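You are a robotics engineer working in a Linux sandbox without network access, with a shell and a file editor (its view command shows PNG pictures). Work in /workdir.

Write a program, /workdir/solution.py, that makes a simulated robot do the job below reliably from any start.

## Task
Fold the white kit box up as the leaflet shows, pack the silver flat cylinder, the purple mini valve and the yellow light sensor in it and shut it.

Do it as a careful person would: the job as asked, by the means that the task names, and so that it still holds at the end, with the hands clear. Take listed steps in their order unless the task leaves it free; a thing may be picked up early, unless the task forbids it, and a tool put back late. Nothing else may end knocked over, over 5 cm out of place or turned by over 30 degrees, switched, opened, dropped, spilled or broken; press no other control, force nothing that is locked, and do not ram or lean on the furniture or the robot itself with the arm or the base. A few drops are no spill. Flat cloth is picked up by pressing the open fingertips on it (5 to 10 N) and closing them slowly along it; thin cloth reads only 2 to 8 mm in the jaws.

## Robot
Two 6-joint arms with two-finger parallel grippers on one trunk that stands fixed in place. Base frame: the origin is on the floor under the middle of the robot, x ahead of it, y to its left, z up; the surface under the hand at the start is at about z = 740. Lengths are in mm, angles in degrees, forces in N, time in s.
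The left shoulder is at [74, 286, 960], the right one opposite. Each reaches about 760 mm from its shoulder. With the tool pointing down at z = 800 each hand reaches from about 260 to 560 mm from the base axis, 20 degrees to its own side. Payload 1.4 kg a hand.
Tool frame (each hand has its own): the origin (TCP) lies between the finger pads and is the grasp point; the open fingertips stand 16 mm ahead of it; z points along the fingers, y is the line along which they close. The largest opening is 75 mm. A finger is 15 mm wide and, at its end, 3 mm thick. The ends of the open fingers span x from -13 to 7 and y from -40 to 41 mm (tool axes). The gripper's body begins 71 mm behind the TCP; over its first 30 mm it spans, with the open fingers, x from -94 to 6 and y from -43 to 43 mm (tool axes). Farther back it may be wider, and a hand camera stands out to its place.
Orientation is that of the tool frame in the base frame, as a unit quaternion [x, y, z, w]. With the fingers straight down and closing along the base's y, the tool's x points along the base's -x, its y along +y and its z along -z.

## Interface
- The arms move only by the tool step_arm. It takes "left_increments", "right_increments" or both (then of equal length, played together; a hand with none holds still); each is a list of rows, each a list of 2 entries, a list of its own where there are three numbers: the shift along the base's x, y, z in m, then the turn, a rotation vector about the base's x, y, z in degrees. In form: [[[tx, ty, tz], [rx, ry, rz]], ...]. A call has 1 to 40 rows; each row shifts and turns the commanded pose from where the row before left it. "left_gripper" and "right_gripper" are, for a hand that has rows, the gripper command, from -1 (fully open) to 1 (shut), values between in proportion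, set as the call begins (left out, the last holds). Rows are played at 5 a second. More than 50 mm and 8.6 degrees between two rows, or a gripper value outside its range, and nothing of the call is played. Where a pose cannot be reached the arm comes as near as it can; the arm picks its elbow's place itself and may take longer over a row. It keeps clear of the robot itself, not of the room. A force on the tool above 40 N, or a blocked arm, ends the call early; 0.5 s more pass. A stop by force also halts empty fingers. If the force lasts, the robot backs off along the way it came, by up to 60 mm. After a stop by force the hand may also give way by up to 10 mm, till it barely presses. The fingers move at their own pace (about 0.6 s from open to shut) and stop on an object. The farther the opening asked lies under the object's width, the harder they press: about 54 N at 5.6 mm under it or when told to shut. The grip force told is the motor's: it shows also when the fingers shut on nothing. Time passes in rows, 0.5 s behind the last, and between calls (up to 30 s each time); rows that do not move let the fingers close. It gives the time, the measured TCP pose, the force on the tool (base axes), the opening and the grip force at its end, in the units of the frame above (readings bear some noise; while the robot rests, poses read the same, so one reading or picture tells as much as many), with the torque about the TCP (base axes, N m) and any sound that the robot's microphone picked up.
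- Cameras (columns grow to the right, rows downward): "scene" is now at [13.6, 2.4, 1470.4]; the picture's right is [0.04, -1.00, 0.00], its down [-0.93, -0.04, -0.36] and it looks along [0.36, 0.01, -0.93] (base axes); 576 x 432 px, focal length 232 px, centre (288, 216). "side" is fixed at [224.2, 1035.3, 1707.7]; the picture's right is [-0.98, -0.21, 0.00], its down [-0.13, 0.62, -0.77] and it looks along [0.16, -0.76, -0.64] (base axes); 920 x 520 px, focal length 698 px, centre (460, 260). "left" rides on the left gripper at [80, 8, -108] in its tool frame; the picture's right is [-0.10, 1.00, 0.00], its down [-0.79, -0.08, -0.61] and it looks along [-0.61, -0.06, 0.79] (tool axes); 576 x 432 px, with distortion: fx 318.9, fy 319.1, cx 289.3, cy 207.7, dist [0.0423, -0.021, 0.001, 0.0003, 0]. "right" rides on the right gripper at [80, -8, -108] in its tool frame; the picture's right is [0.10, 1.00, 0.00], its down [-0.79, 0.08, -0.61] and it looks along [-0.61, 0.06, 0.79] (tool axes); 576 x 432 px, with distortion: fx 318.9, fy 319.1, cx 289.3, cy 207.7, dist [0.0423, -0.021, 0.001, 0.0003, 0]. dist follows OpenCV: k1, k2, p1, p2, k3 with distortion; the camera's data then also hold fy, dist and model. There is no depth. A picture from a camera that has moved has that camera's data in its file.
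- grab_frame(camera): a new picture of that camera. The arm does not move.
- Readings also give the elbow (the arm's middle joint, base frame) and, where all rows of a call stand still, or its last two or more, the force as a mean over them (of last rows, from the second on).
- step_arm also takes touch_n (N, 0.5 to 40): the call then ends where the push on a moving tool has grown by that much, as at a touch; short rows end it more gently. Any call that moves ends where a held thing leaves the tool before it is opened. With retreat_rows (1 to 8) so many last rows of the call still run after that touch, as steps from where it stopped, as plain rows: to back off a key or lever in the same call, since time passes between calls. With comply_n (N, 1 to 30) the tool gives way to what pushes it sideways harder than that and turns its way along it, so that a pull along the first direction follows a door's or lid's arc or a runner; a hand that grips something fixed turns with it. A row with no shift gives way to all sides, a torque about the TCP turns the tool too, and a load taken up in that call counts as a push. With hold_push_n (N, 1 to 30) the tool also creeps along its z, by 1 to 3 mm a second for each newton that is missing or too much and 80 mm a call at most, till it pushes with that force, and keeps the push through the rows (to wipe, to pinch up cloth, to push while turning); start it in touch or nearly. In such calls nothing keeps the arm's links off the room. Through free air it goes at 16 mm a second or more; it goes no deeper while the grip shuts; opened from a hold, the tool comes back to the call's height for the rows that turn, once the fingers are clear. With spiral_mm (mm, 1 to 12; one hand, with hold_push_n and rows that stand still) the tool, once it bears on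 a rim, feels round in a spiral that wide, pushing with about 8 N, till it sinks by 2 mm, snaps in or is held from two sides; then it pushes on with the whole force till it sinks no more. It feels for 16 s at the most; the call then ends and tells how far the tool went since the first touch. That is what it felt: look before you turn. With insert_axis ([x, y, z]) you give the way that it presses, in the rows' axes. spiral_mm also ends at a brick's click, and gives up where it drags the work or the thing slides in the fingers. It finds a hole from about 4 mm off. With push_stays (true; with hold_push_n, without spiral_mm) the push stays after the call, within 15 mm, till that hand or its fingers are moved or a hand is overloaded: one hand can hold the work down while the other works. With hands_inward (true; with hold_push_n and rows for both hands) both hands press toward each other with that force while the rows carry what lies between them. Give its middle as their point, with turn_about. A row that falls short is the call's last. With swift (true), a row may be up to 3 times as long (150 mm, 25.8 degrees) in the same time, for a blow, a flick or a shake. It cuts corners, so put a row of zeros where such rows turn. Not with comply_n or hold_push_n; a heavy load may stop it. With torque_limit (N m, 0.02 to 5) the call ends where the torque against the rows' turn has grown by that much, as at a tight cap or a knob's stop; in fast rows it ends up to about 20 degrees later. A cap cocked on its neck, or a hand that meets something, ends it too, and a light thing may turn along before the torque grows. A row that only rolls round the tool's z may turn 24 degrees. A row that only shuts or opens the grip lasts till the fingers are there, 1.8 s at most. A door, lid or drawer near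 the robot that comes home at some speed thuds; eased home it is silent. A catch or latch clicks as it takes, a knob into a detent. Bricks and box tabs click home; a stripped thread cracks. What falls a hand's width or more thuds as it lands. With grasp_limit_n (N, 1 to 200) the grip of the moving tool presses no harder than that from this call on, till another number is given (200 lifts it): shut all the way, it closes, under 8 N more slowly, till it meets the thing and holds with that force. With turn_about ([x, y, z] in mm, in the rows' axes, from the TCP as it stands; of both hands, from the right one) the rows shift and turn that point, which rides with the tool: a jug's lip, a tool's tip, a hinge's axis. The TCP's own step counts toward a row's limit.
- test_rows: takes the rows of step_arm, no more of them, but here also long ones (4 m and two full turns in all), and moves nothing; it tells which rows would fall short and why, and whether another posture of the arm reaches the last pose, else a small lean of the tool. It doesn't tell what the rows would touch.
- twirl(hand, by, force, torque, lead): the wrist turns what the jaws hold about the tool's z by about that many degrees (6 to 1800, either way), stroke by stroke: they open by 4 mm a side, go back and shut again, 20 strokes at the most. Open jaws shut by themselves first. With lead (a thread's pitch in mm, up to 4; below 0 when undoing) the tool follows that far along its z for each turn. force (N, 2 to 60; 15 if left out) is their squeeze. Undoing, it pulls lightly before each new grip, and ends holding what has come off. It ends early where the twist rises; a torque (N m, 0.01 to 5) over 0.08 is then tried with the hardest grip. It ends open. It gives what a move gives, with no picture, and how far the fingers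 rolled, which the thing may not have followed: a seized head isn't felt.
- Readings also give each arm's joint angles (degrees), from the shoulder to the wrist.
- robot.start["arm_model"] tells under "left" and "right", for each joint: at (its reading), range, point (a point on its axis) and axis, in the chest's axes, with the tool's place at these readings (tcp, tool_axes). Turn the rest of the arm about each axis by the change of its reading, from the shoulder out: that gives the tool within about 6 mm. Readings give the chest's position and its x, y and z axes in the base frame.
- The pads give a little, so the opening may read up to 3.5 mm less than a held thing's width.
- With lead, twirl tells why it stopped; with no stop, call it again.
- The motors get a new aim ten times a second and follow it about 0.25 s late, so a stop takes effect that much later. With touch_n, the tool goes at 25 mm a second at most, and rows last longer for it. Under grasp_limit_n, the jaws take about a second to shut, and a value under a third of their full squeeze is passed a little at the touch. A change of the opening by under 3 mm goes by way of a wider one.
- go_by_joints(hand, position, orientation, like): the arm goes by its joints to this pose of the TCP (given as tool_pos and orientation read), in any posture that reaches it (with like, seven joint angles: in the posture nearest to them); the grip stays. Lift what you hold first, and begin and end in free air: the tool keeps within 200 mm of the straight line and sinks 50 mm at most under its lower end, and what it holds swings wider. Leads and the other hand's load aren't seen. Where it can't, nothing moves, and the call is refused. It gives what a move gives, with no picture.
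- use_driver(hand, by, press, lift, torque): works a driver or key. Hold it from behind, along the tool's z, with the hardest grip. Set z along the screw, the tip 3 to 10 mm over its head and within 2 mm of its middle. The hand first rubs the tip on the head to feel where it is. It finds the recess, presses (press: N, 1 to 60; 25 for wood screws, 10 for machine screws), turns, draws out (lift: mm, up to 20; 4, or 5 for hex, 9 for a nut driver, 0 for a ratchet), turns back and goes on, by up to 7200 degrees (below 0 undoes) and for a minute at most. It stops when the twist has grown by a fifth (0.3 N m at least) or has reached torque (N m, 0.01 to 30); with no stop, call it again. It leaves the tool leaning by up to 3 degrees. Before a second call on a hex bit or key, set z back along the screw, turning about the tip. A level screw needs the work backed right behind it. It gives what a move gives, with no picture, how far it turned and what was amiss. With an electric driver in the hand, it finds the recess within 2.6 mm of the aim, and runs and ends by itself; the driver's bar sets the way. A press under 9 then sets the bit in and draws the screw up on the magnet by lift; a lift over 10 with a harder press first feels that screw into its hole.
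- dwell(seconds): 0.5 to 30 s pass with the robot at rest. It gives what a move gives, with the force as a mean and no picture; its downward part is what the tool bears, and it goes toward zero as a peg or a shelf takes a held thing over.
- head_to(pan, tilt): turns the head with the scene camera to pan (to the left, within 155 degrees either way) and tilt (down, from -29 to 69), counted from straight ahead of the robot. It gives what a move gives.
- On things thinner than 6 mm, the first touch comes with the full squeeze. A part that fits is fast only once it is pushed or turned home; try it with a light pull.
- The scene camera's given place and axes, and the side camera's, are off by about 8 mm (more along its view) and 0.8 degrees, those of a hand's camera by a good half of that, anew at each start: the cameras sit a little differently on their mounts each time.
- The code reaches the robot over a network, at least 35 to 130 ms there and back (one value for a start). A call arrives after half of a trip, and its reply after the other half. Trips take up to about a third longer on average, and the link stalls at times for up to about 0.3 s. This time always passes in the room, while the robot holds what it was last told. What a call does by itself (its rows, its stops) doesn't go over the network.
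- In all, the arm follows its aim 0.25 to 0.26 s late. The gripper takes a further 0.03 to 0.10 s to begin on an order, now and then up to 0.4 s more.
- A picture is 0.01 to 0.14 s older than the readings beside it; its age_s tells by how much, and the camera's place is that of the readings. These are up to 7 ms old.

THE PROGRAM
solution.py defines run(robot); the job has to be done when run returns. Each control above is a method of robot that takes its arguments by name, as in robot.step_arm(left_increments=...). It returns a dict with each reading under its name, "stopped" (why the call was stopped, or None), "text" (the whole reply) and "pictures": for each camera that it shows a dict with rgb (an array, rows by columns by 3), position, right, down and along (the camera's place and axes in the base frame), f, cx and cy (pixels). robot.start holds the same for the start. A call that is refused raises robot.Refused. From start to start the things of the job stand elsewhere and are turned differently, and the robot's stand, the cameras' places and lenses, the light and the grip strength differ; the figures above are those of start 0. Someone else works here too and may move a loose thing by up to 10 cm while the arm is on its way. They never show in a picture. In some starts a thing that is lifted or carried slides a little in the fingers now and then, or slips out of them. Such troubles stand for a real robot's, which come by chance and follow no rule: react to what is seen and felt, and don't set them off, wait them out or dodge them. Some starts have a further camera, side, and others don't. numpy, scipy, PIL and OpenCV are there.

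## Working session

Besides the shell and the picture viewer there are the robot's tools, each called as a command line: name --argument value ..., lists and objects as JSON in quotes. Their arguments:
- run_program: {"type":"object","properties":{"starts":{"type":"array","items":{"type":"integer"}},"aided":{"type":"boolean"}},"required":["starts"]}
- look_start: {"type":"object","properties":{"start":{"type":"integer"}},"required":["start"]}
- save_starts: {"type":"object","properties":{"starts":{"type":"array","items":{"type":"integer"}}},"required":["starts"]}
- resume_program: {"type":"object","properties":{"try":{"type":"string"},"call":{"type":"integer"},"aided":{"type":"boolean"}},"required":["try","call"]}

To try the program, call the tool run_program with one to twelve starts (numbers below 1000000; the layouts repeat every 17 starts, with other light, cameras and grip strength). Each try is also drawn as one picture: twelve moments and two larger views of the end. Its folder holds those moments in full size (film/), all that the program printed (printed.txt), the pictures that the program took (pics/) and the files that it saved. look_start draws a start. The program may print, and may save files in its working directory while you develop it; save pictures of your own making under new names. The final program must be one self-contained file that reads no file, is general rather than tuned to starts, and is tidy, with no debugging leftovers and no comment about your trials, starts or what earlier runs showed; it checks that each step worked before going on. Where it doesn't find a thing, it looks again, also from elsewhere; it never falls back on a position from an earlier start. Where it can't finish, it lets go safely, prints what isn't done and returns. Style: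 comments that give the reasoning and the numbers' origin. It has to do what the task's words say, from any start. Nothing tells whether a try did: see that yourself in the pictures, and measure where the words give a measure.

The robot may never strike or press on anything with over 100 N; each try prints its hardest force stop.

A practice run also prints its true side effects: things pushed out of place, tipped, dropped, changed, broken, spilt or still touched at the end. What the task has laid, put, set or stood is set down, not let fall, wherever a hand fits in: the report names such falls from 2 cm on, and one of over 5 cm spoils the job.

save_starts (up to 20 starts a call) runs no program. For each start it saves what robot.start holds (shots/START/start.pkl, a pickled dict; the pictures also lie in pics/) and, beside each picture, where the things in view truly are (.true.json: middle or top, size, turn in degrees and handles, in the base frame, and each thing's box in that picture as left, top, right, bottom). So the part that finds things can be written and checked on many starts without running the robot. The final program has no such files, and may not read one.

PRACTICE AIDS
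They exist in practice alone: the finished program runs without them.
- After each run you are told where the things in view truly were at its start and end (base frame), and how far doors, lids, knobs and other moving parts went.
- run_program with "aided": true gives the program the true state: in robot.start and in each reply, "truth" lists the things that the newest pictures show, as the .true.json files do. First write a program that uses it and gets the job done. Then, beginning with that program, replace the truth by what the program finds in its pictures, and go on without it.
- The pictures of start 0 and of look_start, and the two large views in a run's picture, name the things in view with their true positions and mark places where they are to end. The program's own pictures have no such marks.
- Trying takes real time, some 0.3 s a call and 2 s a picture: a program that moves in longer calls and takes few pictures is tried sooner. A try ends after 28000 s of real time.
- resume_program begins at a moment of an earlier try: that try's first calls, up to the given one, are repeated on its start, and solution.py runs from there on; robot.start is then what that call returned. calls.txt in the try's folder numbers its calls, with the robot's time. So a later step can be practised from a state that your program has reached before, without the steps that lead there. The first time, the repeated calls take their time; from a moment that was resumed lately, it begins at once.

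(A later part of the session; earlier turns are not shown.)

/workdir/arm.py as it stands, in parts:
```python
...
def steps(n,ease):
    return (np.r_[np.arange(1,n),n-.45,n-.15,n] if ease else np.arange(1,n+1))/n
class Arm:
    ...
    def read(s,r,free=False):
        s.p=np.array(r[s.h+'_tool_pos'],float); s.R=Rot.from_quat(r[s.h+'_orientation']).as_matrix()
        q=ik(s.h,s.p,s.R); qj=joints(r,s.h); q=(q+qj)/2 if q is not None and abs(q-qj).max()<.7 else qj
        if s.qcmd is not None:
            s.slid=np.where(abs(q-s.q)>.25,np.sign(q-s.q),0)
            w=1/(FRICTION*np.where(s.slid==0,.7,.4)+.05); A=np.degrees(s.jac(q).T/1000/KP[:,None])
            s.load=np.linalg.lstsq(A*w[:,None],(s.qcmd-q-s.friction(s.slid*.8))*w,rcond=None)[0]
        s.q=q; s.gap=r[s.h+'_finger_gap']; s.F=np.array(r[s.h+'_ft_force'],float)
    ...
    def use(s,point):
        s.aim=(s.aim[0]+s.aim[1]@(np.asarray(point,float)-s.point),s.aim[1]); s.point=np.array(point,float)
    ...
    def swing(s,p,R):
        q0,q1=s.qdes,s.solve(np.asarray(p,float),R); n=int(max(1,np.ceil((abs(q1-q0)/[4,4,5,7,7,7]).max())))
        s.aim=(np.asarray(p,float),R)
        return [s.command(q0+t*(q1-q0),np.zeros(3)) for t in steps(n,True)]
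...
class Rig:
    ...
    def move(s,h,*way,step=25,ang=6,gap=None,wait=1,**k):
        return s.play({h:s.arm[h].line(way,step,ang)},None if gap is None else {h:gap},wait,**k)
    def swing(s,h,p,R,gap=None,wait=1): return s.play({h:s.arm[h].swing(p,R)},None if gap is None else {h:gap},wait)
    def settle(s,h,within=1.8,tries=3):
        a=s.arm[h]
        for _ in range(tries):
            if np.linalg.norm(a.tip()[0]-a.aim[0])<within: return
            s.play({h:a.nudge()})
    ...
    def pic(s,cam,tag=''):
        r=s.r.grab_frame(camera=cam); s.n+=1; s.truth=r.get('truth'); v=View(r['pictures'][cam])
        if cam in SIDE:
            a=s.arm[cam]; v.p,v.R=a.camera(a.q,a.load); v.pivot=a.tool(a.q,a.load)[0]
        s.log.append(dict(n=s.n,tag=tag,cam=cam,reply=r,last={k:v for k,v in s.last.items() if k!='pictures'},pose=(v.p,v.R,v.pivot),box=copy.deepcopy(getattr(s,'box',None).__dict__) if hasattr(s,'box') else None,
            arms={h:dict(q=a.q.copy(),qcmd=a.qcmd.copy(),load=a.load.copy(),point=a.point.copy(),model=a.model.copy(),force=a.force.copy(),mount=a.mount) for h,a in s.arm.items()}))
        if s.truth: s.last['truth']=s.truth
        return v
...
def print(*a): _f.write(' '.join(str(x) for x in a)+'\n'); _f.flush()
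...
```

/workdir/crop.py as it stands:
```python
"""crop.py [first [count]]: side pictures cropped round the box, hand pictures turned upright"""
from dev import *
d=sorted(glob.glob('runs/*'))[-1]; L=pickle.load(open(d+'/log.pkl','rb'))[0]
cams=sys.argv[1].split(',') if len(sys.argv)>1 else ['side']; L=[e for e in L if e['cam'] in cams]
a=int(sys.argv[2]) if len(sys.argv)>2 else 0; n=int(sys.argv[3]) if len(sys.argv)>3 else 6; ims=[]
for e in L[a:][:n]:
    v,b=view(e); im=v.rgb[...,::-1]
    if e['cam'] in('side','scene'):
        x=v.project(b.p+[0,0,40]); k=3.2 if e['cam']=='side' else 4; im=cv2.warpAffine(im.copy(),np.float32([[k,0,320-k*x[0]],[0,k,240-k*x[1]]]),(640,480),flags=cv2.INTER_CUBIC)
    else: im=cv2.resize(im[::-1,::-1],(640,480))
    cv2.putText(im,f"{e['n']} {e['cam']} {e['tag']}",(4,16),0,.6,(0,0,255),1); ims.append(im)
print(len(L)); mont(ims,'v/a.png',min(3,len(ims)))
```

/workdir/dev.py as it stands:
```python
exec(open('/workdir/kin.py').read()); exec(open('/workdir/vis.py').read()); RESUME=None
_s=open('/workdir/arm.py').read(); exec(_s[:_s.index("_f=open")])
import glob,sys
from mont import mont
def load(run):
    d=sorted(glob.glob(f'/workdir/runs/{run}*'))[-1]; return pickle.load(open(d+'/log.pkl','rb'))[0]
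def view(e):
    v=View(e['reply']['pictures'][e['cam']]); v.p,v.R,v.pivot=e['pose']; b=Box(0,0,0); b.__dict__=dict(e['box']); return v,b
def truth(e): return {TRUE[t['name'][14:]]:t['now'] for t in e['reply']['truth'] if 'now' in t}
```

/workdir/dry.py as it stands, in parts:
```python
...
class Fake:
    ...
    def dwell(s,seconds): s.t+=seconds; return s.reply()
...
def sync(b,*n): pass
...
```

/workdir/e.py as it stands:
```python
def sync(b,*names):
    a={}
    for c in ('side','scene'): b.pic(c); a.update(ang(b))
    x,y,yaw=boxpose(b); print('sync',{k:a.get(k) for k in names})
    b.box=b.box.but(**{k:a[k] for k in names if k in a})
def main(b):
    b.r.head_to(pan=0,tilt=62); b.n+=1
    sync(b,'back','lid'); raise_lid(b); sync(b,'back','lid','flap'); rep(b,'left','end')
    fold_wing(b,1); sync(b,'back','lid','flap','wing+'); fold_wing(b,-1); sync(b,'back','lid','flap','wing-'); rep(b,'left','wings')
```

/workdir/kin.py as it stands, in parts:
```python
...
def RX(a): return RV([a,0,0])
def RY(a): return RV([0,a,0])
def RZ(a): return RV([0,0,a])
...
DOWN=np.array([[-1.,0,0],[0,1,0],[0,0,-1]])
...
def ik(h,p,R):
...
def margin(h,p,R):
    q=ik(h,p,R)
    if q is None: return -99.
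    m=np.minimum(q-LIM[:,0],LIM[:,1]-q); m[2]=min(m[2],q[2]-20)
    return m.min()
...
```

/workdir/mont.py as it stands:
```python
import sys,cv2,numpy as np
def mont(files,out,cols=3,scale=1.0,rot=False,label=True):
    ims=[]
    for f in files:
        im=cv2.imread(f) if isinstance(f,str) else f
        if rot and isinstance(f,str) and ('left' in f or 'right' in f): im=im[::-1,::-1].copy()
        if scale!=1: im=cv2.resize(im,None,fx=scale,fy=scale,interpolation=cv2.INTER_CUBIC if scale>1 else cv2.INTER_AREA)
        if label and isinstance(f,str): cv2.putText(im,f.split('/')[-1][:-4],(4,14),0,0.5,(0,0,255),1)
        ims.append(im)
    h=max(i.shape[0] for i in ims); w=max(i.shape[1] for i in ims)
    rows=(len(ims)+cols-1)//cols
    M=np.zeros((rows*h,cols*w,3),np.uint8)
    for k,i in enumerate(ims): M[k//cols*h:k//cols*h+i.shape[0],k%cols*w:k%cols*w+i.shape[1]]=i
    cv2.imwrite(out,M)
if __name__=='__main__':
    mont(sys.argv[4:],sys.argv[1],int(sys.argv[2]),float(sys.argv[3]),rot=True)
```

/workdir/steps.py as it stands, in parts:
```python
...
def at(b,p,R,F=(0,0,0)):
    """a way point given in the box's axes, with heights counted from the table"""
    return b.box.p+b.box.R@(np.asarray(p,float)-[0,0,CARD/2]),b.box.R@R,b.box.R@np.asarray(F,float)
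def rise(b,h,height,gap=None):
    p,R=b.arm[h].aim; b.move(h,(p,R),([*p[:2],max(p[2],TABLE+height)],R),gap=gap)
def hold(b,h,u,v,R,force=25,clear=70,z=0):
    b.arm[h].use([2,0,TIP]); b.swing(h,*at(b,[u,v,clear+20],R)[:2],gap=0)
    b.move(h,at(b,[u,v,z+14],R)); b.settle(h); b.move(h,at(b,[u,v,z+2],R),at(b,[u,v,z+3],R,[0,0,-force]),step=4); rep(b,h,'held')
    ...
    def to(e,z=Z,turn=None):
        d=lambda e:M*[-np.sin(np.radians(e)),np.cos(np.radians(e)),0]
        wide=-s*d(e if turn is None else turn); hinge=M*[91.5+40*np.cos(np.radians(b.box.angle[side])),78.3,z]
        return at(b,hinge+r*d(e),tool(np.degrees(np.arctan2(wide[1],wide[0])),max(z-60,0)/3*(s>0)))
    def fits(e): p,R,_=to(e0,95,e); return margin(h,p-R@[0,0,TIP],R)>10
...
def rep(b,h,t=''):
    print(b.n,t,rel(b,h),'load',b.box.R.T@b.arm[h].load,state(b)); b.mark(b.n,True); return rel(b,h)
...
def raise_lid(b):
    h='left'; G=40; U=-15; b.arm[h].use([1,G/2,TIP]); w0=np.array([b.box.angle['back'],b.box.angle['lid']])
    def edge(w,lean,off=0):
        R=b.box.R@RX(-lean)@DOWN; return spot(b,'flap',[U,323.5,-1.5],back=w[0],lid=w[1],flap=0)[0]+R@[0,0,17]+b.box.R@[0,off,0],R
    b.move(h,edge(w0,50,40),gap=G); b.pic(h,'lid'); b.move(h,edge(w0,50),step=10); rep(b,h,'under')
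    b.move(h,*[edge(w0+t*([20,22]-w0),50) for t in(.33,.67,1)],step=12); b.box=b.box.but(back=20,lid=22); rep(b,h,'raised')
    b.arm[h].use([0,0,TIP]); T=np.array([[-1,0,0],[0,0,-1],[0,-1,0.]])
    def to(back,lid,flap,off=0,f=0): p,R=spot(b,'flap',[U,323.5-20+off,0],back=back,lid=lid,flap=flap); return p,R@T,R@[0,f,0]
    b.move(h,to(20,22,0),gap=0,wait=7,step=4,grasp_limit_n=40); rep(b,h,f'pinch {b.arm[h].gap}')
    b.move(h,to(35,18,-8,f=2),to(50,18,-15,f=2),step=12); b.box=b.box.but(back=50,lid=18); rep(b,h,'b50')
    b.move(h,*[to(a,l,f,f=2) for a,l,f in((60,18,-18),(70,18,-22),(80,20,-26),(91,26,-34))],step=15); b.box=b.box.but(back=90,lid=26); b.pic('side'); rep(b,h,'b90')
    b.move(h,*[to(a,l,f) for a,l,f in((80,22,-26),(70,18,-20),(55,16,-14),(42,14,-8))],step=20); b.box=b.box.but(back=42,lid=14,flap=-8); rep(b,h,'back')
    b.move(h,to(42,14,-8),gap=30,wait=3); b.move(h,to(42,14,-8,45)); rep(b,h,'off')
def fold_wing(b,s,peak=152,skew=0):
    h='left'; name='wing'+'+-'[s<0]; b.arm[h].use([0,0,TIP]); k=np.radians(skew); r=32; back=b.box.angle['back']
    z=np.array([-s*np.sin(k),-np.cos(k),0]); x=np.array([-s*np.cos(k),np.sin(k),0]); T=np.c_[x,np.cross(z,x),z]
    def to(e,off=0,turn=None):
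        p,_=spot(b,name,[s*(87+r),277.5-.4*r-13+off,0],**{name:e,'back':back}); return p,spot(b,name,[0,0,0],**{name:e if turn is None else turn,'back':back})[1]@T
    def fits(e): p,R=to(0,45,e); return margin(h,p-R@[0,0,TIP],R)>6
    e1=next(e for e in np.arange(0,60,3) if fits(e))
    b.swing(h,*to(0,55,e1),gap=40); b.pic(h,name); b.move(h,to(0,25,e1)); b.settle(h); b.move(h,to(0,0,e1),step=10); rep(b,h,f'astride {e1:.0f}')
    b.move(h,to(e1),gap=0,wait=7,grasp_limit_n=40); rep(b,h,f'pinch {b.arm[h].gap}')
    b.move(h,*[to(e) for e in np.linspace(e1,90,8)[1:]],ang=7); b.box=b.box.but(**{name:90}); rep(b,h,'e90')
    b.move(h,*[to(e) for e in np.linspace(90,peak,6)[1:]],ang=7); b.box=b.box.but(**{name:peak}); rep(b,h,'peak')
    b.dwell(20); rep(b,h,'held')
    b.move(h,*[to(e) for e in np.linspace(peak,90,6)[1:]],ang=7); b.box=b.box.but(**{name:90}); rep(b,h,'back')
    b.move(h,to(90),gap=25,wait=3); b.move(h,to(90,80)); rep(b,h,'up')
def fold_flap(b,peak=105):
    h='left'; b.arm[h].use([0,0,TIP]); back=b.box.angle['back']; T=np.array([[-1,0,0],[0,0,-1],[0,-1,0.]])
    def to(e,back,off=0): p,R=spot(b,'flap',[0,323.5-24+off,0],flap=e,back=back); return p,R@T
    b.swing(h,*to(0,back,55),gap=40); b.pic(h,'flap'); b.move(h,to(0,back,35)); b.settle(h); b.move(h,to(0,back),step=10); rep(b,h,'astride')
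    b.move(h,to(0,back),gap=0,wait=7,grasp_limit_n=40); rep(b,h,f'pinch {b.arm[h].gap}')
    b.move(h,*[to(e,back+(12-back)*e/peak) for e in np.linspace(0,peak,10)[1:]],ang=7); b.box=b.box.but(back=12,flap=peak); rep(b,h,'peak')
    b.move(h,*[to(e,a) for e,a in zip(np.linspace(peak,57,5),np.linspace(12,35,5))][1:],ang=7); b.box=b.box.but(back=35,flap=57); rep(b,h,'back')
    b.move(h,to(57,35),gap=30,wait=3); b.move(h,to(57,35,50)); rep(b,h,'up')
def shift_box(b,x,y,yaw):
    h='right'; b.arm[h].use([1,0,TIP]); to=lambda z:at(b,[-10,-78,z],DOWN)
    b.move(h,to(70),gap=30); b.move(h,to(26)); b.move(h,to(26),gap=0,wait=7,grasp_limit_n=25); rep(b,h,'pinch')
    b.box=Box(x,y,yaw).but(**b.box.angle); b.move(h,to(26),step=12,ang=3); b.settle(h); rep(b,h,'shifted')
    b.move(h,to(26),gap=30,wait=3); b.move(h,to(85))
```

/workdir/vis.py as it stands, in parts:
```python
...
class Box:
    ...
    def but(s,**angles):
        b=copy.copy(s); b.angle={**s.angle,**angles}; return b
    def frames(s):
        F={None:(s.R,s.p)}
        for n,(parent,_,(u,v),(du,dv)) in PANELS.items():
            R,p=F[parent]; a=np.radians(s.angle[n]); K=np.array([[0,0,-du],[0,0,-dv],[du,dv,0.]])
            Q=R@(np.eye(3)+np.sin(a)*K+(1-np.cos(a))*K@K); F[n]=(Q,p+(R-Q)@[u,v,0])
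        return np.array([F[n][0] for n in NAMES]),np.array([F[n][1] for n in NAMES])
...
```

```bash
cd /workdir && python3 - <<'E'
from dev import *
B=Box(400,-103,16); T=np.array([[-1,0,0],[0,0,-1],[0,-1,0.]])
def spot(name,uvw,**a):
    R,p=B.but(**a).frames(); i=NAMES.index(name); return p[i]+R[i]@np.asarray(uvw,float),R[i]
for U in(30,0):
  for skew in(0,15,25):
    out=[]
    for a in ((20,22,0),(50,20,-15),(70,20,-25),(80,20,-35),(90,22,-45),(90,22,-60)):
        p,R=spot('flap',[U,303.5,0],back=a[0],lid=a[1],flap=a[2]); R=R@RZ(skew)@T
        out.append(round(margin('left',p-16*R[:,2],R)))
    print(U,skew,out,R[:,2])
E
ls v/ | head -50
```

```text
30 0 [43, 47, 31, 28, 22, 50] [ 0.2 -0.6 -0.8]
30 15 [31, 56, 45, 43, 38, 56] [ 0.4 -0.5 -0.8]
30 25 [21, 49, 53, 51, 46, 53] [ 0.6 -0.4 -0.7]
0 0 [40, 50, 34, 32, 26, 53] [ 0.2 -0.6 -0.8]
0 15 [24, 51, 46, 45, 40, 53] [ 0.4 -0.5 -0.8]
0 25 [15, 44, 53, 52, 47, 50] [ 0.6 -0.4 -0.7]
a.png
b.png
c.png
caps.npy
errs.pkl
meetS.pkl
obs.pkl
scenes0.png
scenes1.png
scenes2.png
side0.png
z.pkl
```

```bash
cd /workdir && python3 - <<'E'
s=open('steps.py').read()
s=s.replace("G=40; U=-15","G=40; U=25")
s=s.replace("((60,18,-18),(70,18,-22),(80,20,-26),(91,26,-34))","((60,18,-22),(70,18,-30),(80,19,-38),(91,22,-48))").replace("((80,22,-26),(70,18,-20),(55,16,-14),(42,14,-8))","((80,20,-38),(70,18,-30),(55,16,-24),(42,14,-18))").replace("to(42,14,-8)","to(42,14,-18)").replace("to(42,14,-8,45)","to(42,14,-18,45)").replace("lid=14,flap=-8","lid=14,flap=-18")
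open('steps.py','w').write(s)
E
./mk 046 281 && python3 dry.py
```

```text
under        joint  36  arms 244  hands 241  plate  44  table  24  far 422 
raised       joint  36  arms 201  hands 196  plate  59  table  24  far 422 
pinch 0.0    joint  36  arms 201  hands 211  plate  96  table  24  far 422 
b50          joint  36  arms 155  hands 161  plate 117  table  24  far 422 
b90          joint  17  arms  15  hands  50  plate 162  table  24  far 422 
back         joint  22  arms  25  hands 186  plate 129  table  24  far 422 
off          joint  36  arms 184  hands 181  plate 129  table  24  far 422 
astride 0    joint  32  arms 174  hands 152  plate 160  table  24  far 456 
pinch 0.0    joint  36  arms 174  hands 163  plate 162  table  24  far 455 
e90          joint  36  arms 151  hands 131  plate 162  table  24  far 422 
peak         joint   9  arms 119  hands 133  plate 162  table  24  far 422  l:finger/flap l:finger/lid
back         joint  16  arms 117  hands 131  plate 162  table  24  far 422 
up           joint  30  arms 151  hands 127  plate 162  table  24  far 422 
astride 0    joint   5  arms 134  hands 153  plate  18  table  24  far 422 
pinch 0.0    joint   9  arms 147  hands 164  plate  29  table  24  far 422 
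e90          joint  15  arms 106  hands 132  plate  41  table  24  far 422 
peak         joint  36  arms 113  hands 133  plate  77  table  24  far 422  l:finger/flap l:finger/lid
back         joint  36  arms 111  hands 132  plate  81  table  24  far 422 
up           joint  36  arms 111  hands 127  plate 101  table  24  far 422 
time 109runs/046_start9
```

resume_program --try "046_start9" --call 281 --aided true

```text
start 9: the program ran to its end; ended at 776 s after 39 calls; force stops 0; side effects: kit box is still touched; picture: runs/048_start9/film.png
truly, at the start (base frame, mm): white kit box middle [349.0, -75.0, 741.0], turned 2.0 degrees; silver flat cylinder middle [301.0, 320.0, 749.0], turned -109.0 degrees; white kit box inside top [349.0, -74.0, 743.0], turned 2.0 degrees; purple mini valve middle [376.0, -560.0, 749.0], turned -61.0 degrees; yellow light sensor middle [538.0, -286.0, 749.0], turned 55.0 degrees; white kit box inner wall middle [354.0, -235.0, 741.0], turned to 0.0 degrees (shut 90.0, open 0.0); white kit box left back ear middle [230.0, 26.0, 741.0], turned to 0.0 degrees (shut 90.0, open 0.0); white kit box wall top middle [353.0, -209.0, 741.0], turned to -0.0 degrees (shut 90.0, open 0.0); white kit box front wall middle [352.0, -181.0, 741.0], turned to -0.0 degrees (shut 90.0, open 0.0); white kit box back wall middle [346.0, 30.0, 741.0], turned to -0.0 degrees (shut 90.0, open 0.0); white kit box left lid wing middle [237.0, 131.0, 741.0], turned to 0.0 degrees (shut 90.0, open 0.0); white kit box left side middle [233.0, -79.0, 741.0], turned to 0.0 degrees (shut 90.0, open 0.0); white kit box left front ear middle [237.0, -186.0, 741.0], turned to -0.0 degrees (shut 90.0, open 0.0); white kit box lid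 middle [343.0, 131.0, 741.0], turned to 0.0 degrees (shut 90.0, open 0.0); white kit box right front ear middle [468.0, -179.0, 741.0], turned to -0.0 degrees (shut 90.0, open 0.0); white kit box right back ear middle [461.0, 33.0, 741.0], turned to 0.0 degrees (shut 90.0, open 0.0)
truly, at the end (base frame, mm): white kit box middle [399.0, -101.0, 741.0], turned 17.0 degrees; silver flat cylinder middle [301.0, 320.0, 749.0], turned -109.0 degrees; white kit box inside top [399.0, -100.0, 743.0], turned 17.0 degrees; purple mini valve middle [376.0, -560.0, 749.0], turned -61.0 degrees; yellow light sensor middle [538.0, -286.0, 749.0], turned 55.0 degrees; white kit box inner wall middle [421.0, -173.0, 767.0], turned to 97.6 degrees (shut 90.0, open 0.0); white kit box front wall middle [423.0, -180.0, 766.0], turned to 89.5 degrees (shut 90.0, open 0.0); white kit box wall top middle [422.0, -177.0, 790.0], turned to 81.4 degrees (shut 90.0, open 0.0); white kit box left lid wing middle [247.0, 37.0, 826.0], turned to 0.8 degrees (shut 90.0, open 0.0); white kit box left front ear middle [362.0, -195.0, 766.0], turned to 89.6 degrees (shut 90.0, open 0.0); white kit box right side middle [487.0, -75.0, 766.0], turned to 89.0 degrees (shut 90.0, open 0.0); white kit box left side middle [312.0, -128.0, 766.0], turned to 89.5 degrees (shut 90.0, open 0.0); white kit box lid flap middle [328.0, 134.0, 886.0], turned to -19.6 degrees (shut 90.0, open 0.0); white kit box left back ear middle [315.0, -46.0, 766.0], turned to 91.0 degrees (shut 90.0, open 0.0); white kit box right back ear middle [439.0, -8.0, 766.0], turned to 90.0 degrees (shut 90.0, open 0.0); white kit box lid middle [349.0, 66.0, 824.0], turned to 10.7 degrees (shut 90.0, open 0.0)
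truly, parts that move: white kit box inner wall turns from 90 (shut) to 0 (open) degrees: 0 at the start, 0 to 97.7 on the way, 97.6 at the end; white kit box left back ear turns from 90 (shut) to 0 (open) degrees: 0 at the start, 0 to 91 on the way, 91 at the end; white kit box wall top turns from 90 (shut) to 0 (open) degrees: -0 at the start, -0 to 81.4 on the way, 81.4 at the end; white kit box front wall turns from 90 (shut) to 0 (open) degrees: -0 at the start, -0 to 89.5 on the way, 89.5 at the end; white kit box back wall turns from 90 (shut) to 0 (open) degrees: -0 at the start, -0 to 88.6 on the way, 34.8 at the end; white kit box left lid wing turns from 90 (shut) to 0 (open) degrees: 0 at the start, 0 to 0.8 on the way, 0.8 at the end; white kit box left side turns from 90 (shut) to 0 (open) degrees: 0 at the start, 0 to 89.6 on the way, 89.5 at the end; white kit box left front ear turns from 90 (shut) to 0 (open) degrees: -0 at the start, -0 to 89.6 on the way, 89.6 at the end
```

```bash
cd /workdir && ./lg
```

```text
sync {'back': 0, 'lid': 7.8}
287 under [21 305 16] F[0 2 1] box [400, -102, 741] 16.0 bear+=90 bear-=91 fear+=90 flap=1 front=90 inner=98 lid=8 side+=89 side-=90 top=81
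288 raised [23 259 132] F[0 1 2] flap=2 lid=26
289 pinch 2 [20 255 129] F[1 2 3] flap=1 lid=27
290 b50 [19 189 188] F[0 0 3] back=42 flap=-11 lid=24
292 b90 [20 38 211] F[1 -1 1] back=89 flap=-42 lid=21
293 back [20 216 173] F[1 3 3] back=45 flap=-17 lid=11
295 off [23 252 200] F[0 4 3] back=35 flap=-16
sync {'back': 34.8, 'lid': 10.6, 'flap': -16.5}
297 end [23 252 200] F[0 4 3] 
303 astride 0 [116 204 115] F[0 0 0] 
304 pinch 2 [116 204 113] F[0 1 0] 
305 e90 [87 183 135] F[0 0 1] lid=9 wing+=88
306 peak [59 195 124] F[-3 5 9] box [399, -102, 741] 17.0 flap=-20 wing+=150
307 held [57 196 124] F[-2 4 8] wing+=151
308 back [84 186 134] F[0 1 3] lid=11 wing+=90
310 up [84 238 194] F[-1 2 4] box [399, -101, 741] 17.0 
sync {'back': 34.8, 'lid': None, 'flap': -19.7, 'wing+': 89.8}
STOP ["left hand out of reach, approached as far as the arm can: row 3 (row 3: the arm would meet the robot's body; short by 4.0 mm and 0.0 degrees)"]
END Stop()
```

```bash
cd /workdir && python3 - <<'E'
s=open('steps.py').read()
s=s.replace("e1=next(e for e in np.arange(0,60,3) if fits(e))\n    b.swing(h,*to(0,55,e1),gap=40)","e1=next(e for e in np.arange(0 if s>0 else 30,60,3) if fits(e))\n    b.swing(h,*to(0,55,e1),gap=44)")
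open('steps.py','w').write(s)
s=open('e.py').read()
s=s[:s.index('def main')]+'''def main(b):
    sync(b,'back','lid','flap','wing+'); fold_wing(b,-1); sync(b,'back','lid','flap','wing-'); rep(b,'left','wings'); fold_flap(b); sync(b,'back','lid','flap','wing-'); rep(b,'left','flap')
'''
open('e.py','w').write(s)
E
./mk 048 310 && python3 dry.py; python3 crop.py side,left 4 6
```

```text
astride 30   joint  14  arms 169  hands 167  plate   2! table  24  far 422 
pinch 0.0    joint  18  arms 161  hands 171  plate  33  table  24  far 422 
e90          joint  21  arms 140  hands 150  plate  45  table  24  far 422 
peak         joint  36  arms 136  hands 152  plate  37  table  24  far 422  l:finger/flap l:finger/lid
back         joint  34  arms 139  hands 150  plate  42  table  24  far 422 
up           joint  34  arms 143  hands 146  plate  70  table  24  far 422 
astride      joint  36  arms 191  hands 189  plate  93  table  24  far 422 
pinch 0.0    joint  36  arms 191  hands 199  plate 100  table  24  far 422  l:finger/flap
END ('unreachable', 'left', array([346.6, 134.1, 830.3]), array([ 35. ,  56. ,  67.1,  88.4, 112.1,  57.2]))
time 54
8runs/048_start9
```

View /workdir/v/a.png

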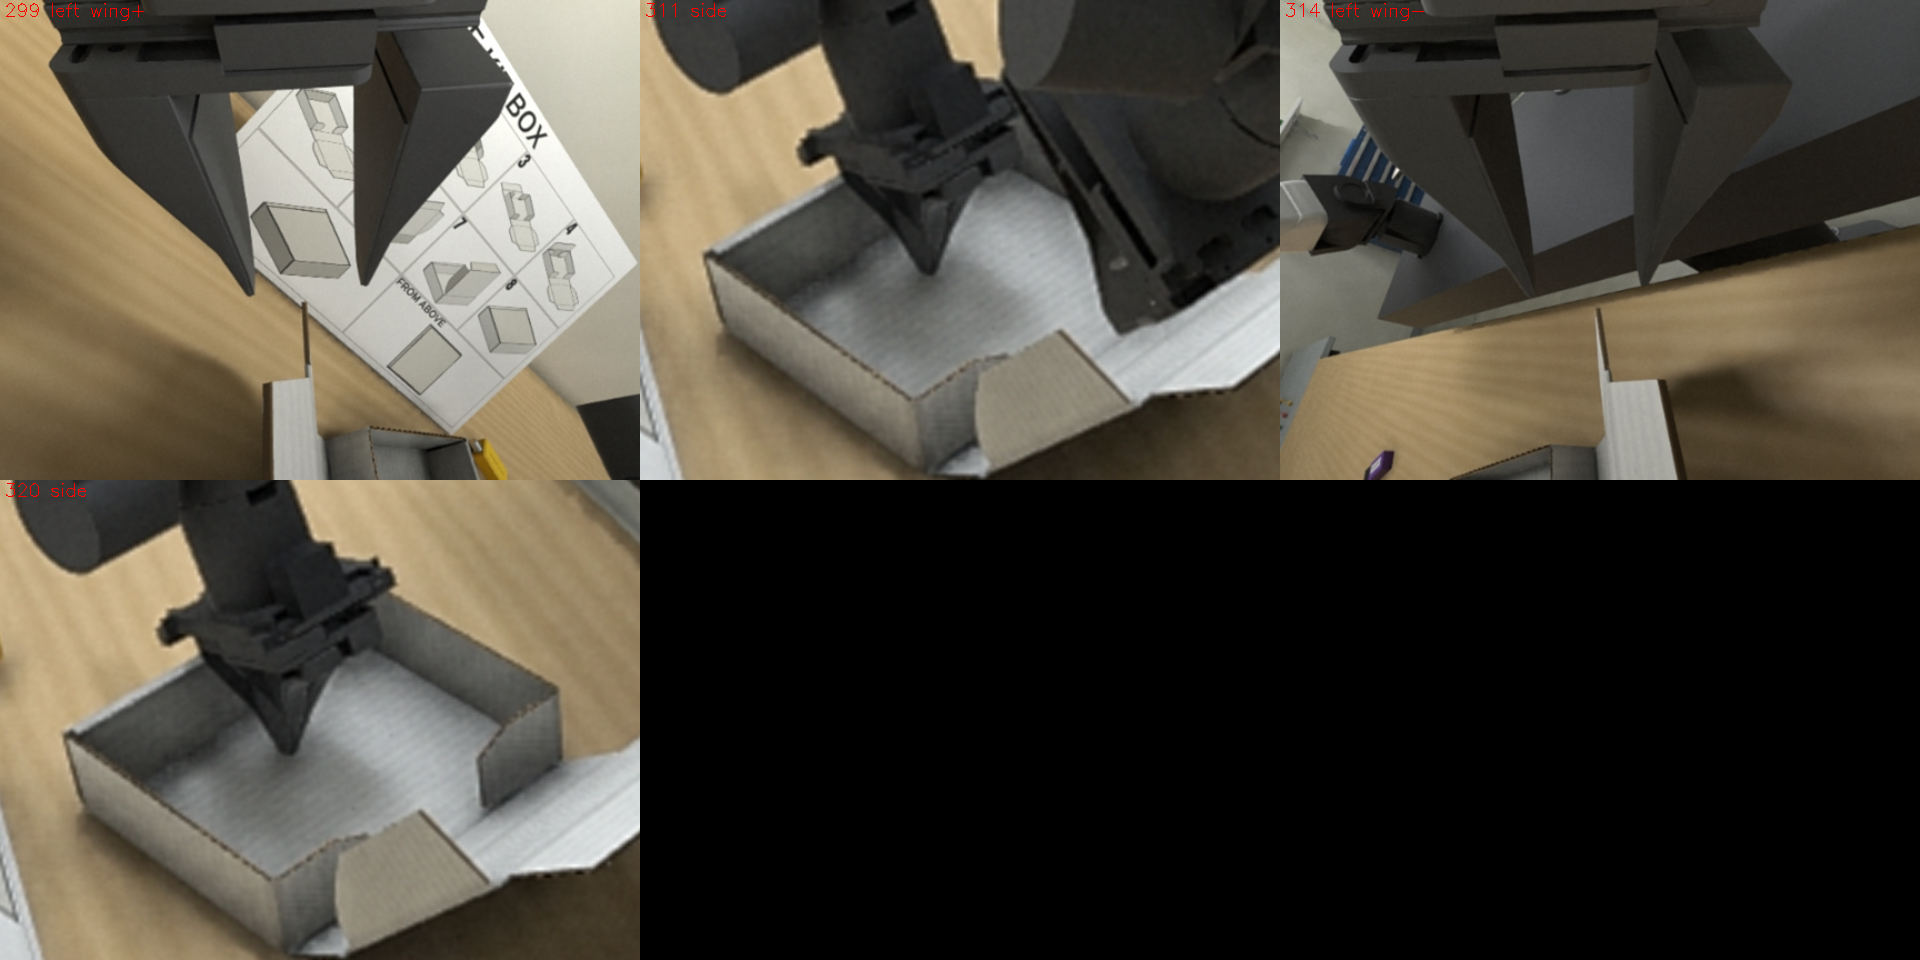

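```bash
cd /workdir
python3 - <<'E'
from dev import *
B=Box(400,-103,16); T=np.array([[-1,0,0],[0,0,-1],[0,-1,0.]])
def spot(name,uvw,**a):
    R,p=B.but(**a).frames(); i=NAMES.index(name); return p[i]+R[i]@np.asarray(uvw,float),R[i]
for U in(20,-10):
  for skew in(0,15,30,40):
    out=[]
    for a in ((35,11,-18),(35,11,30),(30,11,70),(25,11,90),(30,11,90),(35,11,90),(35,11,105),(45,14,90)):
        p,R=spot('flap',[U,299.5,0],back=a[0],lid=a[1],flap=a[2]); R=R@RZ(skew)@T
        out.append(round(margin('left',p-16*R[:,2],R)))
    print(U,skew,out,R[:,2],ik('left',p-16*R[:,2],R))
E
```

```text
20 0 [30, 36, 4, -9, -23, -99, -99, -99] [-0.2  0.8 -0.5] None
20 15 [22, 50, 17, 3, -9, -23, -99, -99] [ 0.   0.9 -0.5] None
20 30 [9, 47, 29, 15, 4, -8, -33, -99] [ 0.3  0.9 -0.4] None
20 40 [2, 40, 37, 24, 13, 1, -21, -38] [ 0.4  0.8 -0.4] [ 55.1  73.   27.2 126.1 145.2  73. ]
-10 0 [31, 38, 7, -6, -18, -34, -99, -99] [-0.2  0.8 -0.5] None
-10 15 [15, 50, 17, 4, -8, -20, -99, -99] [ 0.   0.9 -0.5] None
-10 30 [3, 43, 27, 13, 2, -9, -31, -99] [ 0.3  0.9 -0.4] None
-10 40 [-3, 37, 33, 20, 9, -2, -22, -36] [ 0.4  0.8 -0.4] [ 58.6  68.7  36.4 124.4 142.5  77. ]
```

```bash
cd /workdir && python3 - <<'E'
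s=open('steps.py').read()
s=s.replace("    b.swing(h,*to(0,55,e1),gap=44); b.pic(h,name);","    p,R=to(0,55,e1); b.swing(h,p+[40,0,50],R,gap=44); b.move(h,(p,R)); b.pic(h,name);")
old=s[s.index("def fold_flap"):s.index("def shift_box")]
new='''def fold_flap(b,peak=98,skew=18,low=12):
    h='left'; b.arm[h].use([0,0,TIP]); back=b.box.angle['back']; f0=b.box.angle['flap']; T=RZ(skew)@np.array([[-1,0,0],[0,0,-1],[0,-1,0.]])
    def to(e,back,off=0): p,R=spot(b,'flap',[-10,323.5-20+off,0],flap=e,back=back); return p,R@T
    b.swing(h,*to(f0,back,55),gap=44); b.pic(h,'flap'); b.move(h,to(f0,back,35)); b.settle(h); b.move(h,to(f0,back),step=10); rep(b,h,'astride')
    b.move(h,to(f0,back),gap=0,wait=7,grasp_limit_n=40); rep(b,h,f'pinch {b.arm[h].gap}')
    b.move(h,*[to(e,np.interp(e,[30,peak],[back,low])) for e in np.linspace(f0,peak,12)[1:]],ang=7); b.box=b.box.but(back=low,flap=peak); b.pic('side'); rep(b,h,'peak')
    b.dwell(5)
    b.move(h,*[to(e,a) for e,a in zip(np.linspace(peak,55,5),np.linspace(low,28,5))][1:],ang=7); b.box=b.box.but(back=28,flap=55); rep(b,h,'back')
    b.move(h,to(55,28),gap=30,wait=3); b.move(h,to(55,28,45)); rep(b,h,'up')
'''
s=s.replace(old,new)
open('steps.py','w').write(s)
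E
./mk 048 310 && python3 dry.py
```

```text
astride 30   joint  14  arms 169  hands 167  plate   2! table  24  far 422 
pinch 0.0    joint  18  arms 161  hands 171  plate  33  table  24  far 422 
e90          joint  21  arms 140  hands 150  plate  45  table  24  far 422 
peak         joint  36  arms 136  hands 152  plate  37  table  24  far 422  l:finger/flap l:finger/lid
back         joint  34  arms 139  hands 150  plate  42  table  24  far 422 
up           joint  34  arms 143  hands 146  plate  70  table  24  far 422 
astride      joint  16  arms 195  hands 198  plate  35  table  24  far 422 
pinch 0.0    joint  16  arms 195  hands 204  plate  35  table  24  far 422  l:finger/flap
peak         joint  16  arms  59  hands 130  plate  53  table  24  far 422  l:finger/flap l:finger/lid
back         joint  19  arms  72  hands 184  plate  65  table  24  far 422 
up           joint  24  arms 141  hands 174  plate 105  table  24  far 422 
time 71runs/048_start9
```

resume_program --try "048_start9" --call 310 --aided true

```text
start 9: the program ran to its end; ended at 847 s after 35 calls; force stops 0; side effects: kit box is still touched; picture: runs/049_start9/film.png
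truly, at the start (base frame, mm): white kit box middle [349.0, -75.0, 741.0], turned 2.0 degrees; silver flat cylinder middle [301.0, 320.0, 749.0], turned -109.0 degrees; white kit box inside top [349.0, -74.0, 743.0], turned 2.0 degrees; purple mini valve middle [376.0, -560.0, 749.0], turned -61.0 degrees; yellow light sensor middle [538.0, -286.0, 749.0], turned 55.0 degrees; white kit box inner wall middle [354.0, -235.0, 741.0], turned to 0.0 degrees (shut 90.0, open 0.0); white kit box left back ear middle [230.0, 26.0, 741.0], turned to 0.0 degrees (shut 90.0, open 0.0); white kit box wall top middle [353.0, -209.0, 741.0], turned to -0.0 degrees (shut 90.0, open 0.0); white kit box front wall middle [352.0, -181.0, 741.0], turned to -0.0 degrees (shut 90.0, open 0.0); white kit box back wall middle [346.0, 30.0, 741.0], turned to -0.0 degrees (shut 90.0, open 0.0); white kit box left lid wing middle [237.0, 131.0, 741.0], turned to 0.0 degrees (shut 90.0, open 0.0); white kit box left side middle [233.0, -79.0, 741.0], turned to 0.0 degrees (shut 90.0, open 0.0); white kit box left front ear middle [237.0, -186.0, 741.0], turned to -0.0 degrees (shut 90.0, open 0.0); white kit box lid middle [343.0, 131.0, 741.0], turned to 0.0 degrees (shut 90.0, open 0.0); white kit box right front ear middle [468.0, -179.0, 741.0], turned to -0.0 degrees (shut 90.0, open 0.0); white kit box right back ear middle [461.0, 33.0, 741.0], turned to 0.0 degrees (shut 90.0, open 0.0)
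truly, at the end (base frame, mm): white kit box middle [401.0, -100.0, 741.0], turned 16.0 degrees; silver flat cylinder middle [301.0, 320.0, 749.0], turned -109.0 degrees; white kit box inside top [400.0, -98.0, 743.0], turned 16.0 degrees; purple mini valve middle [376.0, -560.0, 749.0], turned -61.0 degrees; yellow light sensor middle [538.0, -286.0, 749.0], turned 55.0 degrees; white kit box inner wall middle [421.0, -172.0, 767.0], turned to 97.6 degrees (shut 90.0, open 0.0); white kit box front wall middle [423.0, -178.0, 766.0], turned to 89.5 degrees (shut 90.0, open 0.0); white kit box wall top middle [422.0, -175.0, 790.0], turned to 81.5 degrees (shut 90.0, open 0.0); white kit box lid flap middle [334.0, 135.0, 878.0], turned to 52.3 degrees (shut 90.0, open 0.0); white kit box right front ear middle [483.0, -158.0, 766.0], turned to 89.6 degrees (shut 90.0, open 0.0); white kit box right side middle [489.0, -75.0, 766.0], turned to 88.9 degrees (shut 90.0, open 0.0); white kit box left side middle [312.0, -125.0, 766.0], turned to 89.5 degrees (shut 90.0, open 0.0); white kit box left back ear middle [317.0, -43.0, 766.0], turned to 90.9 degrees (shut 90.0, open 0.0); white kit box right back ear middle [442.0, -7.0, 766.0], turned to 90.0 degrees (shut 90.0, open 0.0); white kit box back wall middle [372.0, -1.0, 753.0], turned to 27.6 degrees (shut 90.0, open 0.0); white kit box lid middle [350.0, 78.0, 811.0], turned to 10.6 degrees (shut 90.0, open 0.0)
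truly, parts that move: white kit box inner wall turns from 90 (shut) to 0 (open) degrees: 0 at the start, 0 to 97.7 on the way, 97.6 at the end; white kit box left back ear turns from 90 (shut) to 0 (open) degrees: 0 at the start, 0 to 91 on the way, 90.9 at the end; white kit box wall top turns from 90 (shut) to 0 (open) degrees: -0 at the start, -0 to 81.5 on the way, 81.5 at the end; white kit box front wall turns from 90 (shut) to 0 (open) degrees: -0 at the start, -0 to 89.5 on the way, 89.5 at the end; white kit box back wall turns from 90 (shut) to 0 (open) degrees: -0 at the start, -0 to 88.6 on the way, 27.6 at the end; white kit box left lid wing turns from 90 (shut) to 0 (open) degrees: 0 at the start, 0 to 149 on the way, 89.1 at the end; white kit box left side turns from 90 (shut) to 0 (open) degrees: 0 at the start, 0 to 89.6 on the way, 89.5 at the end; white kit box left front ear turns from 90 (shut) to 0 (open) degrees: -0 at the start, -0 to 89.6 on the way, 89.6 at the end
```

```bash
cd /workdir && ./lg
```

```text
sync {'back': 34.8, 'lid': None, 'flap': -19.7, 'wing+': 89.8}
320 astride 30 [-120 207 112] F[-1 3 5] box [399, -101, 741] 17.0 bear+=90 bear-=91 fear-=90 flap=-20 front=90 inner=98 lid=11 side+=89 side-=90 top=81
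321 pinch 2 [-114 194 122] F[-3 6 8] flap=-19 lid=9 wing-=29
322 e90 [-91 184 133] F[-1 5 9] lid=10 wing-=89
323 peak [-64 196 122] F[1 2 5] box [400, -100, 741] 16.0 flap=-20 lid=11 wing-=148
324 held [-63 197 122] F[1 3 7] box [400, -101, 741] 16.0 wing-=149
325 back [-88 184 135] F[-1 4 7] box [400, -100, 741] 16.0 lid=5 wing-=90
327 up [-90 237 197] F[-1 4 7] back=35 wing-=89
sync {'back': 35, 'lid': None, 'flap': -19.6, 'wing-': 89.2}
329 wings [-90 237 197] F[-1 4 7] 
336 astride [-14 244 144] F[0 5 3] fear+=90 lid=7
337 pinch 2 [-14 244 144] F[-1 5 3] flap=-19 lid=10
339 peak [-11 262 90] F[0 0 -2] box [401, -100, 741] 16.0 flap=97 lid=12 wing+=90
341 back [-11 241 141] F[0 0 -3] flap=52 lid=11 top=82
343 up [-12 239 186] F[0 0 1] back=28
sync {'back': 27.6, 'lid': 10.6, 'flap': 52.3, 'wing-': None}
345 flap [-12 239 186] F[0 0 1] 
```

```bash
cd /workdir && cat >> steps.py <<'E'
def hold_front(b):
    h='right'; R=RX(42)@DOWN; a=b.arm[h]; rise(b,h,90); a.use([1,0,TIP]); b.swing(h,*at(b,[0,-80,85],R)[:2],gap=0)
    b.move(h,at(b,[0,-74,62],R)); b.settle(h); b.move(h,at(b,[0,-74,51],R),at(b,[0,-74,51],R,[0,0,-10]),step=4); rep(b,h,'held')
def push_lid(b):
    h='left'; b.arm[h].use([1,0,TIP]); w0=b.box.angle['back'],b.box.angle['lid']
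    def to(back,lid,r,f=0,off=0):
        p,R=spot(b,'lid',[0,129.6+r,-1.5-2-off],back=back,lid=lid); pitch=np.interp(back+lid,[35,60,115,152],[8,20,40,50])
        return p,b.box.R@RX(pitch-90)@DOWN,f*R[:,2]
    p,R,_=to(*w0,110,off=15); back=R@[0,0,-1]
    b.swing(h,p+110*back+[0,0,70],R,gap=0); b.move(h,(p+90*back,R),(p,R)); b.settle(h); rep(b,h,'behind')
    b.move(h,to(*w0,110),to(45,14,97,1.3),to(55,16,90,1.5),to(65,17,82,1.7),to(78,20,76,2),to(90,24,75,2.3),step=12); b.box=b.box.but(back=90,lid=24); b.pic('side'); rep(b,h,'upright')
    b.move(h,to(90,32,76,2.7),to(90,40,77,3),to(90,48,78,3),to(90,54,78,3),step=6); b.box=b.box.but(lid=54); b.pic('side'); rep(b,h,'l54')
    p,R=b.arm['right'].aim; b.move('right',(p,R),(p+b.box.R@[0,-40,25],R),(p+b.box.R@[0,-70,90],R))
    b.move(h,to(90,62,78,3),step=5); b.box=b.box.but(lid=62); b.pic('side'); rep(b,h,'l62')
def tuck_flap(b):
    h='right'; b.arm[h].use([1,-37.5,TIP]); to=lambda v,z,f=0,g=0:at(b,[0,v,z],DOWN,[0,f,-g])
    b.swing(h,*to(-105,160)[:2],gap=75); b.pic(h,'tuck'); b.move(h,to(-101,120)); b.settle(h); b.move(h,to(-100,98,0,2),step=6); b.box=b.box.but(lid=66); rep(b,h,'on lid')
    p,R=b.arm['left'].aim; b.move('left',(p,R),(p+b.box.R@[0,40,40],R)); hold(b,'left',0,91,RX(-22)@DOWN,20,clear=50); b.pic('side'); rep(b,h,'backed')
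    b.move(h,to(-92,82,0,2.5),to(-87,78,1,3),step=5); b.pic('side'); rep(b,h,'touch')
    b.move(h,to(-78,78,6,3),to(-70,78,9,3),to(-64,78,12,3),step=3); b.box=b.box.but(lid=71,flap=108); b.pic('side'); rep(b,h,'folded')
    b.move(h,to(-66,70,12,4),to(-69,63,11,5),step=3); b.box=b.box.but(lid=80); b.pic('side'); rep(b,h,'entered')
    b.move(h,to(-74,63,0,4),to(-92,63,0,4),step=5); b.pic('side'); rep(b,h,'free')
    b.move(h,to(-104,60,0,4),to(-106,51,0,6),to(-106,50,0,12),step=4); b.box=b.box.but(lid=90,flap=90); b.pic('side'); rep(b,h,'shut')
    rise(b,h,120); rise(b,'left',120); b.dwell(5); b.pic('side'); rep(b,h,'end')
E
python3 - <<'E'
s=open('/workdir/e.py').read()
s=s[:s.index('def main')]+'''def main(b):
    b.box=Box(401,-100,16.3).but(**b.box.angle)
    hold_front(b); push_lid(b); tuck_flap(b)
'''
open('/workdir/e.py','w').write(s)
E
./mk 049 345 && python3 dry.py
```

```text
held         joint  19  arms 131  hands 155  plate 153  table  62  far 501 
behind       joint   8  arms 253  hands 295  plate  34  table  49  far 501 
upright      joint  19  arms  98  hands 142  plate  61  table  62  far 501 
l54          joint  32  arms  62  hands 102  plate 120  table  62  far 501  l:finger/lid
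END ('unreachable', 'right', array([ 448.7, -246. ,  887.1]), array([ -5. ,  56. ,  54.2,  88.7,  51.5, -27.6]))
time 27runs/049_start9
```

```bash
cd /workdir && python3 - <<'E'
s=open('/workdir/steps.py').read()
s=s.replace("h='right'; R=RX(42)@DOWN; a=b.arm[h]; rise(b,h,90); a.use([1,0,TIP]); b.swing(h,*at(b,[0,-80,85],R)[:2],gap=0)\n    b.move(h,at(b,[0,-74,62],R)); b.settle(h); b.move(h,at(b,[0,-74,51],R),at(b,[0,-74,51],R,[0,0,-10]),step=4)",
"h='right'; R=RY(-15)@RX(42)@DOWN; a=b.arm[h]; rise(b,h,90); a.use([1,0,TIP]); b.swing(h,*at(b,[-10,-80,85],R)[:2],gap=0)\n    b.move(h,at(b,[-10,-74,62],R)); b.settle(h); b.move(h,at(b,[-10,-74,51],R),at(b,[-10,-74,51],R,[0,0,-10]),step=4)")
s=s.replace("(p+b.box.R@[0,-70,90],R))","(p+b.box.R@[0,-60,70],R))")
open('/workdir/steps.py','w').write(s)
E
./mk 049 345 && python3 dry.py
```

```text
held         joint  24  arms 131  hands 155  plate 147  table  60  far 467 
behind       joint   8  arms 256  hands 294  plate  34  table  49  far 467 
upright      joint  19  arms  94  hands 140  plate  61  table  60  far 467 
l54          joint  52  arms  65  hands 101  plate 120  table  60  far 467  l:finger/lid
l62          joint  24  arms  55  hands 147  plate 124  table 101  far 448 
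on lid       joint  13  arms  25  hands  32  plate 124  table 101  far 454 
held         joint  27  arms  19  hands  58  plate  77  table  21  far 454 
touch        joint  28  arms  76  hands  80  plate  77  table  21  far 461 
folded       joint  31  arms   9! hands  58  plate  77  table  21  far 454  r:finger/flap
entered      joint  34  arms   9! hands  58  plate  77  table  21  far 463 
free         joint  33  arms  35  hands  78  plate  77  table  21  far 469 
shut         joint  34  arms  93  hands  87  plate  77  table  21  far 480 
end          joint  21  arms  75  hands  86  plate  77  table  21  far 445 
time 68runs/049_start9
```

```bash
cd /workdir && sed -i "s/hold(b,'left',0,91,RX(-22)@DOWN,20,clear=50)/hold(b,'left',8,91,RX(-23)@RY(-22)@DOWN,20,clear=50)/" steps.py && ./mk 049 345 && python3 dry.py
```

```text
held         joint  24  arms 131  hands 155  plate 147  table  60  far 467 
behind       joint   8  arms 256  hands 294  plate  34  table  49  far 467 
upright      joint  19  arms  94  hands 140  plate  61  table  60  far 467 
l54          joint  52  arms  65  hands 101  plate 120  table  60  far 467  l:finger/lid
l62          joint  24  arms  55  hands 147  plate 124  table 101  far 448 
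on lid       joint  13  arms  25  hands  32  plate 124  table 101  far 454 
held         joint  27  arms  19  hands  58  plate  32  table  18  far 454 
touch        joint  28  arms  95  hands  81  plate  32  table  18  far 461 
folded       joint  31  arms  14! hands  60  plate  32  table  18  far 454  r:finger/flap
entered      joint  34  arms  16  hands  59  plate  32  table  18  far 463 
free         joint  33  arms  53  hands  80  plate  32  table  18  far 469 
shut         joint  34  arms 114  hands  89  plate  32  table  18  far 480 
end          joint  21  arms  84  hands  86  plate  32  table  18  far 445 
time 69runs/049_start9
```

resume_program --try "049_start9" --call 345 --aided true

```text
start 9: the program ran to its end; ended at 926 s after 46 calls; force stops 0; side effects: kit box lid is still touched; picture: runs/050_start9/film.png
truly, at the start (base frame, mm): white kit box middle [349.0, -75.0, 741.0], turned 2.0 degrees; silver flat cylinder middle [301.0, 320.0, 749.0], turned -109.0 degrees; white kit box inside top [349.0, -74.0, 743.0], turned 2.0 degrees; purple mini valve middle [376.0, -560.0, 749.0], turned -61.0 degrees; yellow light sensor middle [538.0, -286.0, 749.0], turned 55.0 degrees; white kit box inner wall middle [354.0, -235.0, 741.0], turned to 0.0 degrees (shut 90.0, open 0.0); white kit box left back ear middle [230.0, 26.0, 741.0], turned to 0.0 degrees (shut 90.0, open 0.0); white kit box wall top middle [353.0, -209.0, 741.0], turned to -0.0 degrees (shut 90.0, open 0.0); white kit box front wall middle [352.0, -181.0, 741.0], turned to -0.0 degrees (shut 90.0, open 0.0); white kit box back wall middle [346.0, 30.0, 741.0], turned to -0.0 degrees (shut 90.0, open 0.0); white kit box left lid wing middle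 [237.0, 131.0, 741.0], turned to 0.0 degrees (shut 90.0, open 0.0); white kit box left side middle [233.0, -79.0, 741.0], turned to 0.0 degrees (shut 90.0, open 0.0); white kit box left front ear middle [237.0, -186.0, 741.0], turned to -0.0 degrees (shut 90.0, open 0.0); white kit box lid middle [343.0, 131.0, 741.0], turned to 0.0 degrees (shut 90.0, open 0.0); white kit box right front ear middle [468.0, -179.0, 741.0], turned to -0.0 degrees (shut 90.0, open 0.0); white kit box right back ear middle [461.0, 33.0, 741.0], turned to 0.0 degrees (shut 90.0, open 0.0)
truly, at the end (base frame, mm): white kit box middle [403.0, -115.0, 741.0], turned 16.0 degrees; silver flat cylinder middle [301.0, 320.0, 749.0], turned -109.0 degrees; yellow light sensor middle [538.0, -286.0, 749.0], turned 55.0 degrees; white kit box lid flap middle [420.0, -172.0, 869.0], turned to 47.4 degrees (shut 90.0, open 0.0); white kit box lid middle [397.0, -92.0, 832.0], turned to 63.6 degrees (shut 90.0, open 0.0); white kit box wall top middle [426.0, -191.0, 790.0], turned to 82.0 degrees (shut 90.0, open 0.0); white kit box inner wall middle [424.0, -187.0, 767.0], turned to 97.0 degrees (shut 90.0, open 0.0); white kit box back wall middle [380.0, -34.0, 765.0], turned to 82.6 degrees (shut 90.0, open 0.0); white kit box front wall middle [426.0, -194.0, 766.0], turned to 89.5 degrees (shut 90.0, open 0.0); white kit box right lid wing middle [484.0, -80.0, 818.0], turned to 89.4 degrees (shut 90.0, open 0.0); white kit box left lid wing middle [316.0, -129.0, 818.0], turned to 88.6 degrees (shut 90.0, open 0.0); white kit box right front ear middle [486.0, -173.0, 766.0], turned to 89.6 degrees (shut 90.0, open 0.0); white kit box right back ear middle [444.0, -22.0, 766.0], turned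 to 89.0 degrees (shut 90.0, open 0.0); white kit box right side middle [492.0, -90.0, 766.0], turned to 89.0 degrees (shut 90.0, open 0.0); white kit box left side middle [315.0, -141.0, 766.0], turned to 89.4 degrees (shut 90.0, open 0.0); box leaflet middle [664.0, -14.0, 873.0], turned -97.0 degrees
truly, parts that move: white kit box inner wall turns from 90 (shut) to 0 (open) degrees: 0 at the start, 0 to 97.6 on the way, 97 at the end; white kit box left back ear turns from 90 (shut) to 0 (open) degrees: 0 at the start, 0 to 91 on the way, 89.2 at the end; white kit box wall top turns from 90 (shut) to 0 (open) degrees: -0 at the start, -0 to 82 on the way, 82 at the end; white kit box front wall turns from 90 (shut) to 0 (open) degrees: -0 at the start, -0 to 90.5 on the way, 89.5 at the end; white kit box back wall turns from 90 (shut) to 0 (open) degrees: -0 at the start, -0 to 90.5 on the way, 82.6 at the end; white kit box left lid wing turns from 90 (shut) to 0 (open) degrees: 0 at the start, 0 to 149 on the way, 88.6 at the end; white kit box left side turns from 90 (shut) to 0 (open) degrees: 0 at the start, 0 to 89.5 on the way, 89.4 at the end; white kit box left front ear turns from 90 (shut) to 0 (open) degrees: -0 at the start, -0 to -0 on the way, -0 at the end
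```

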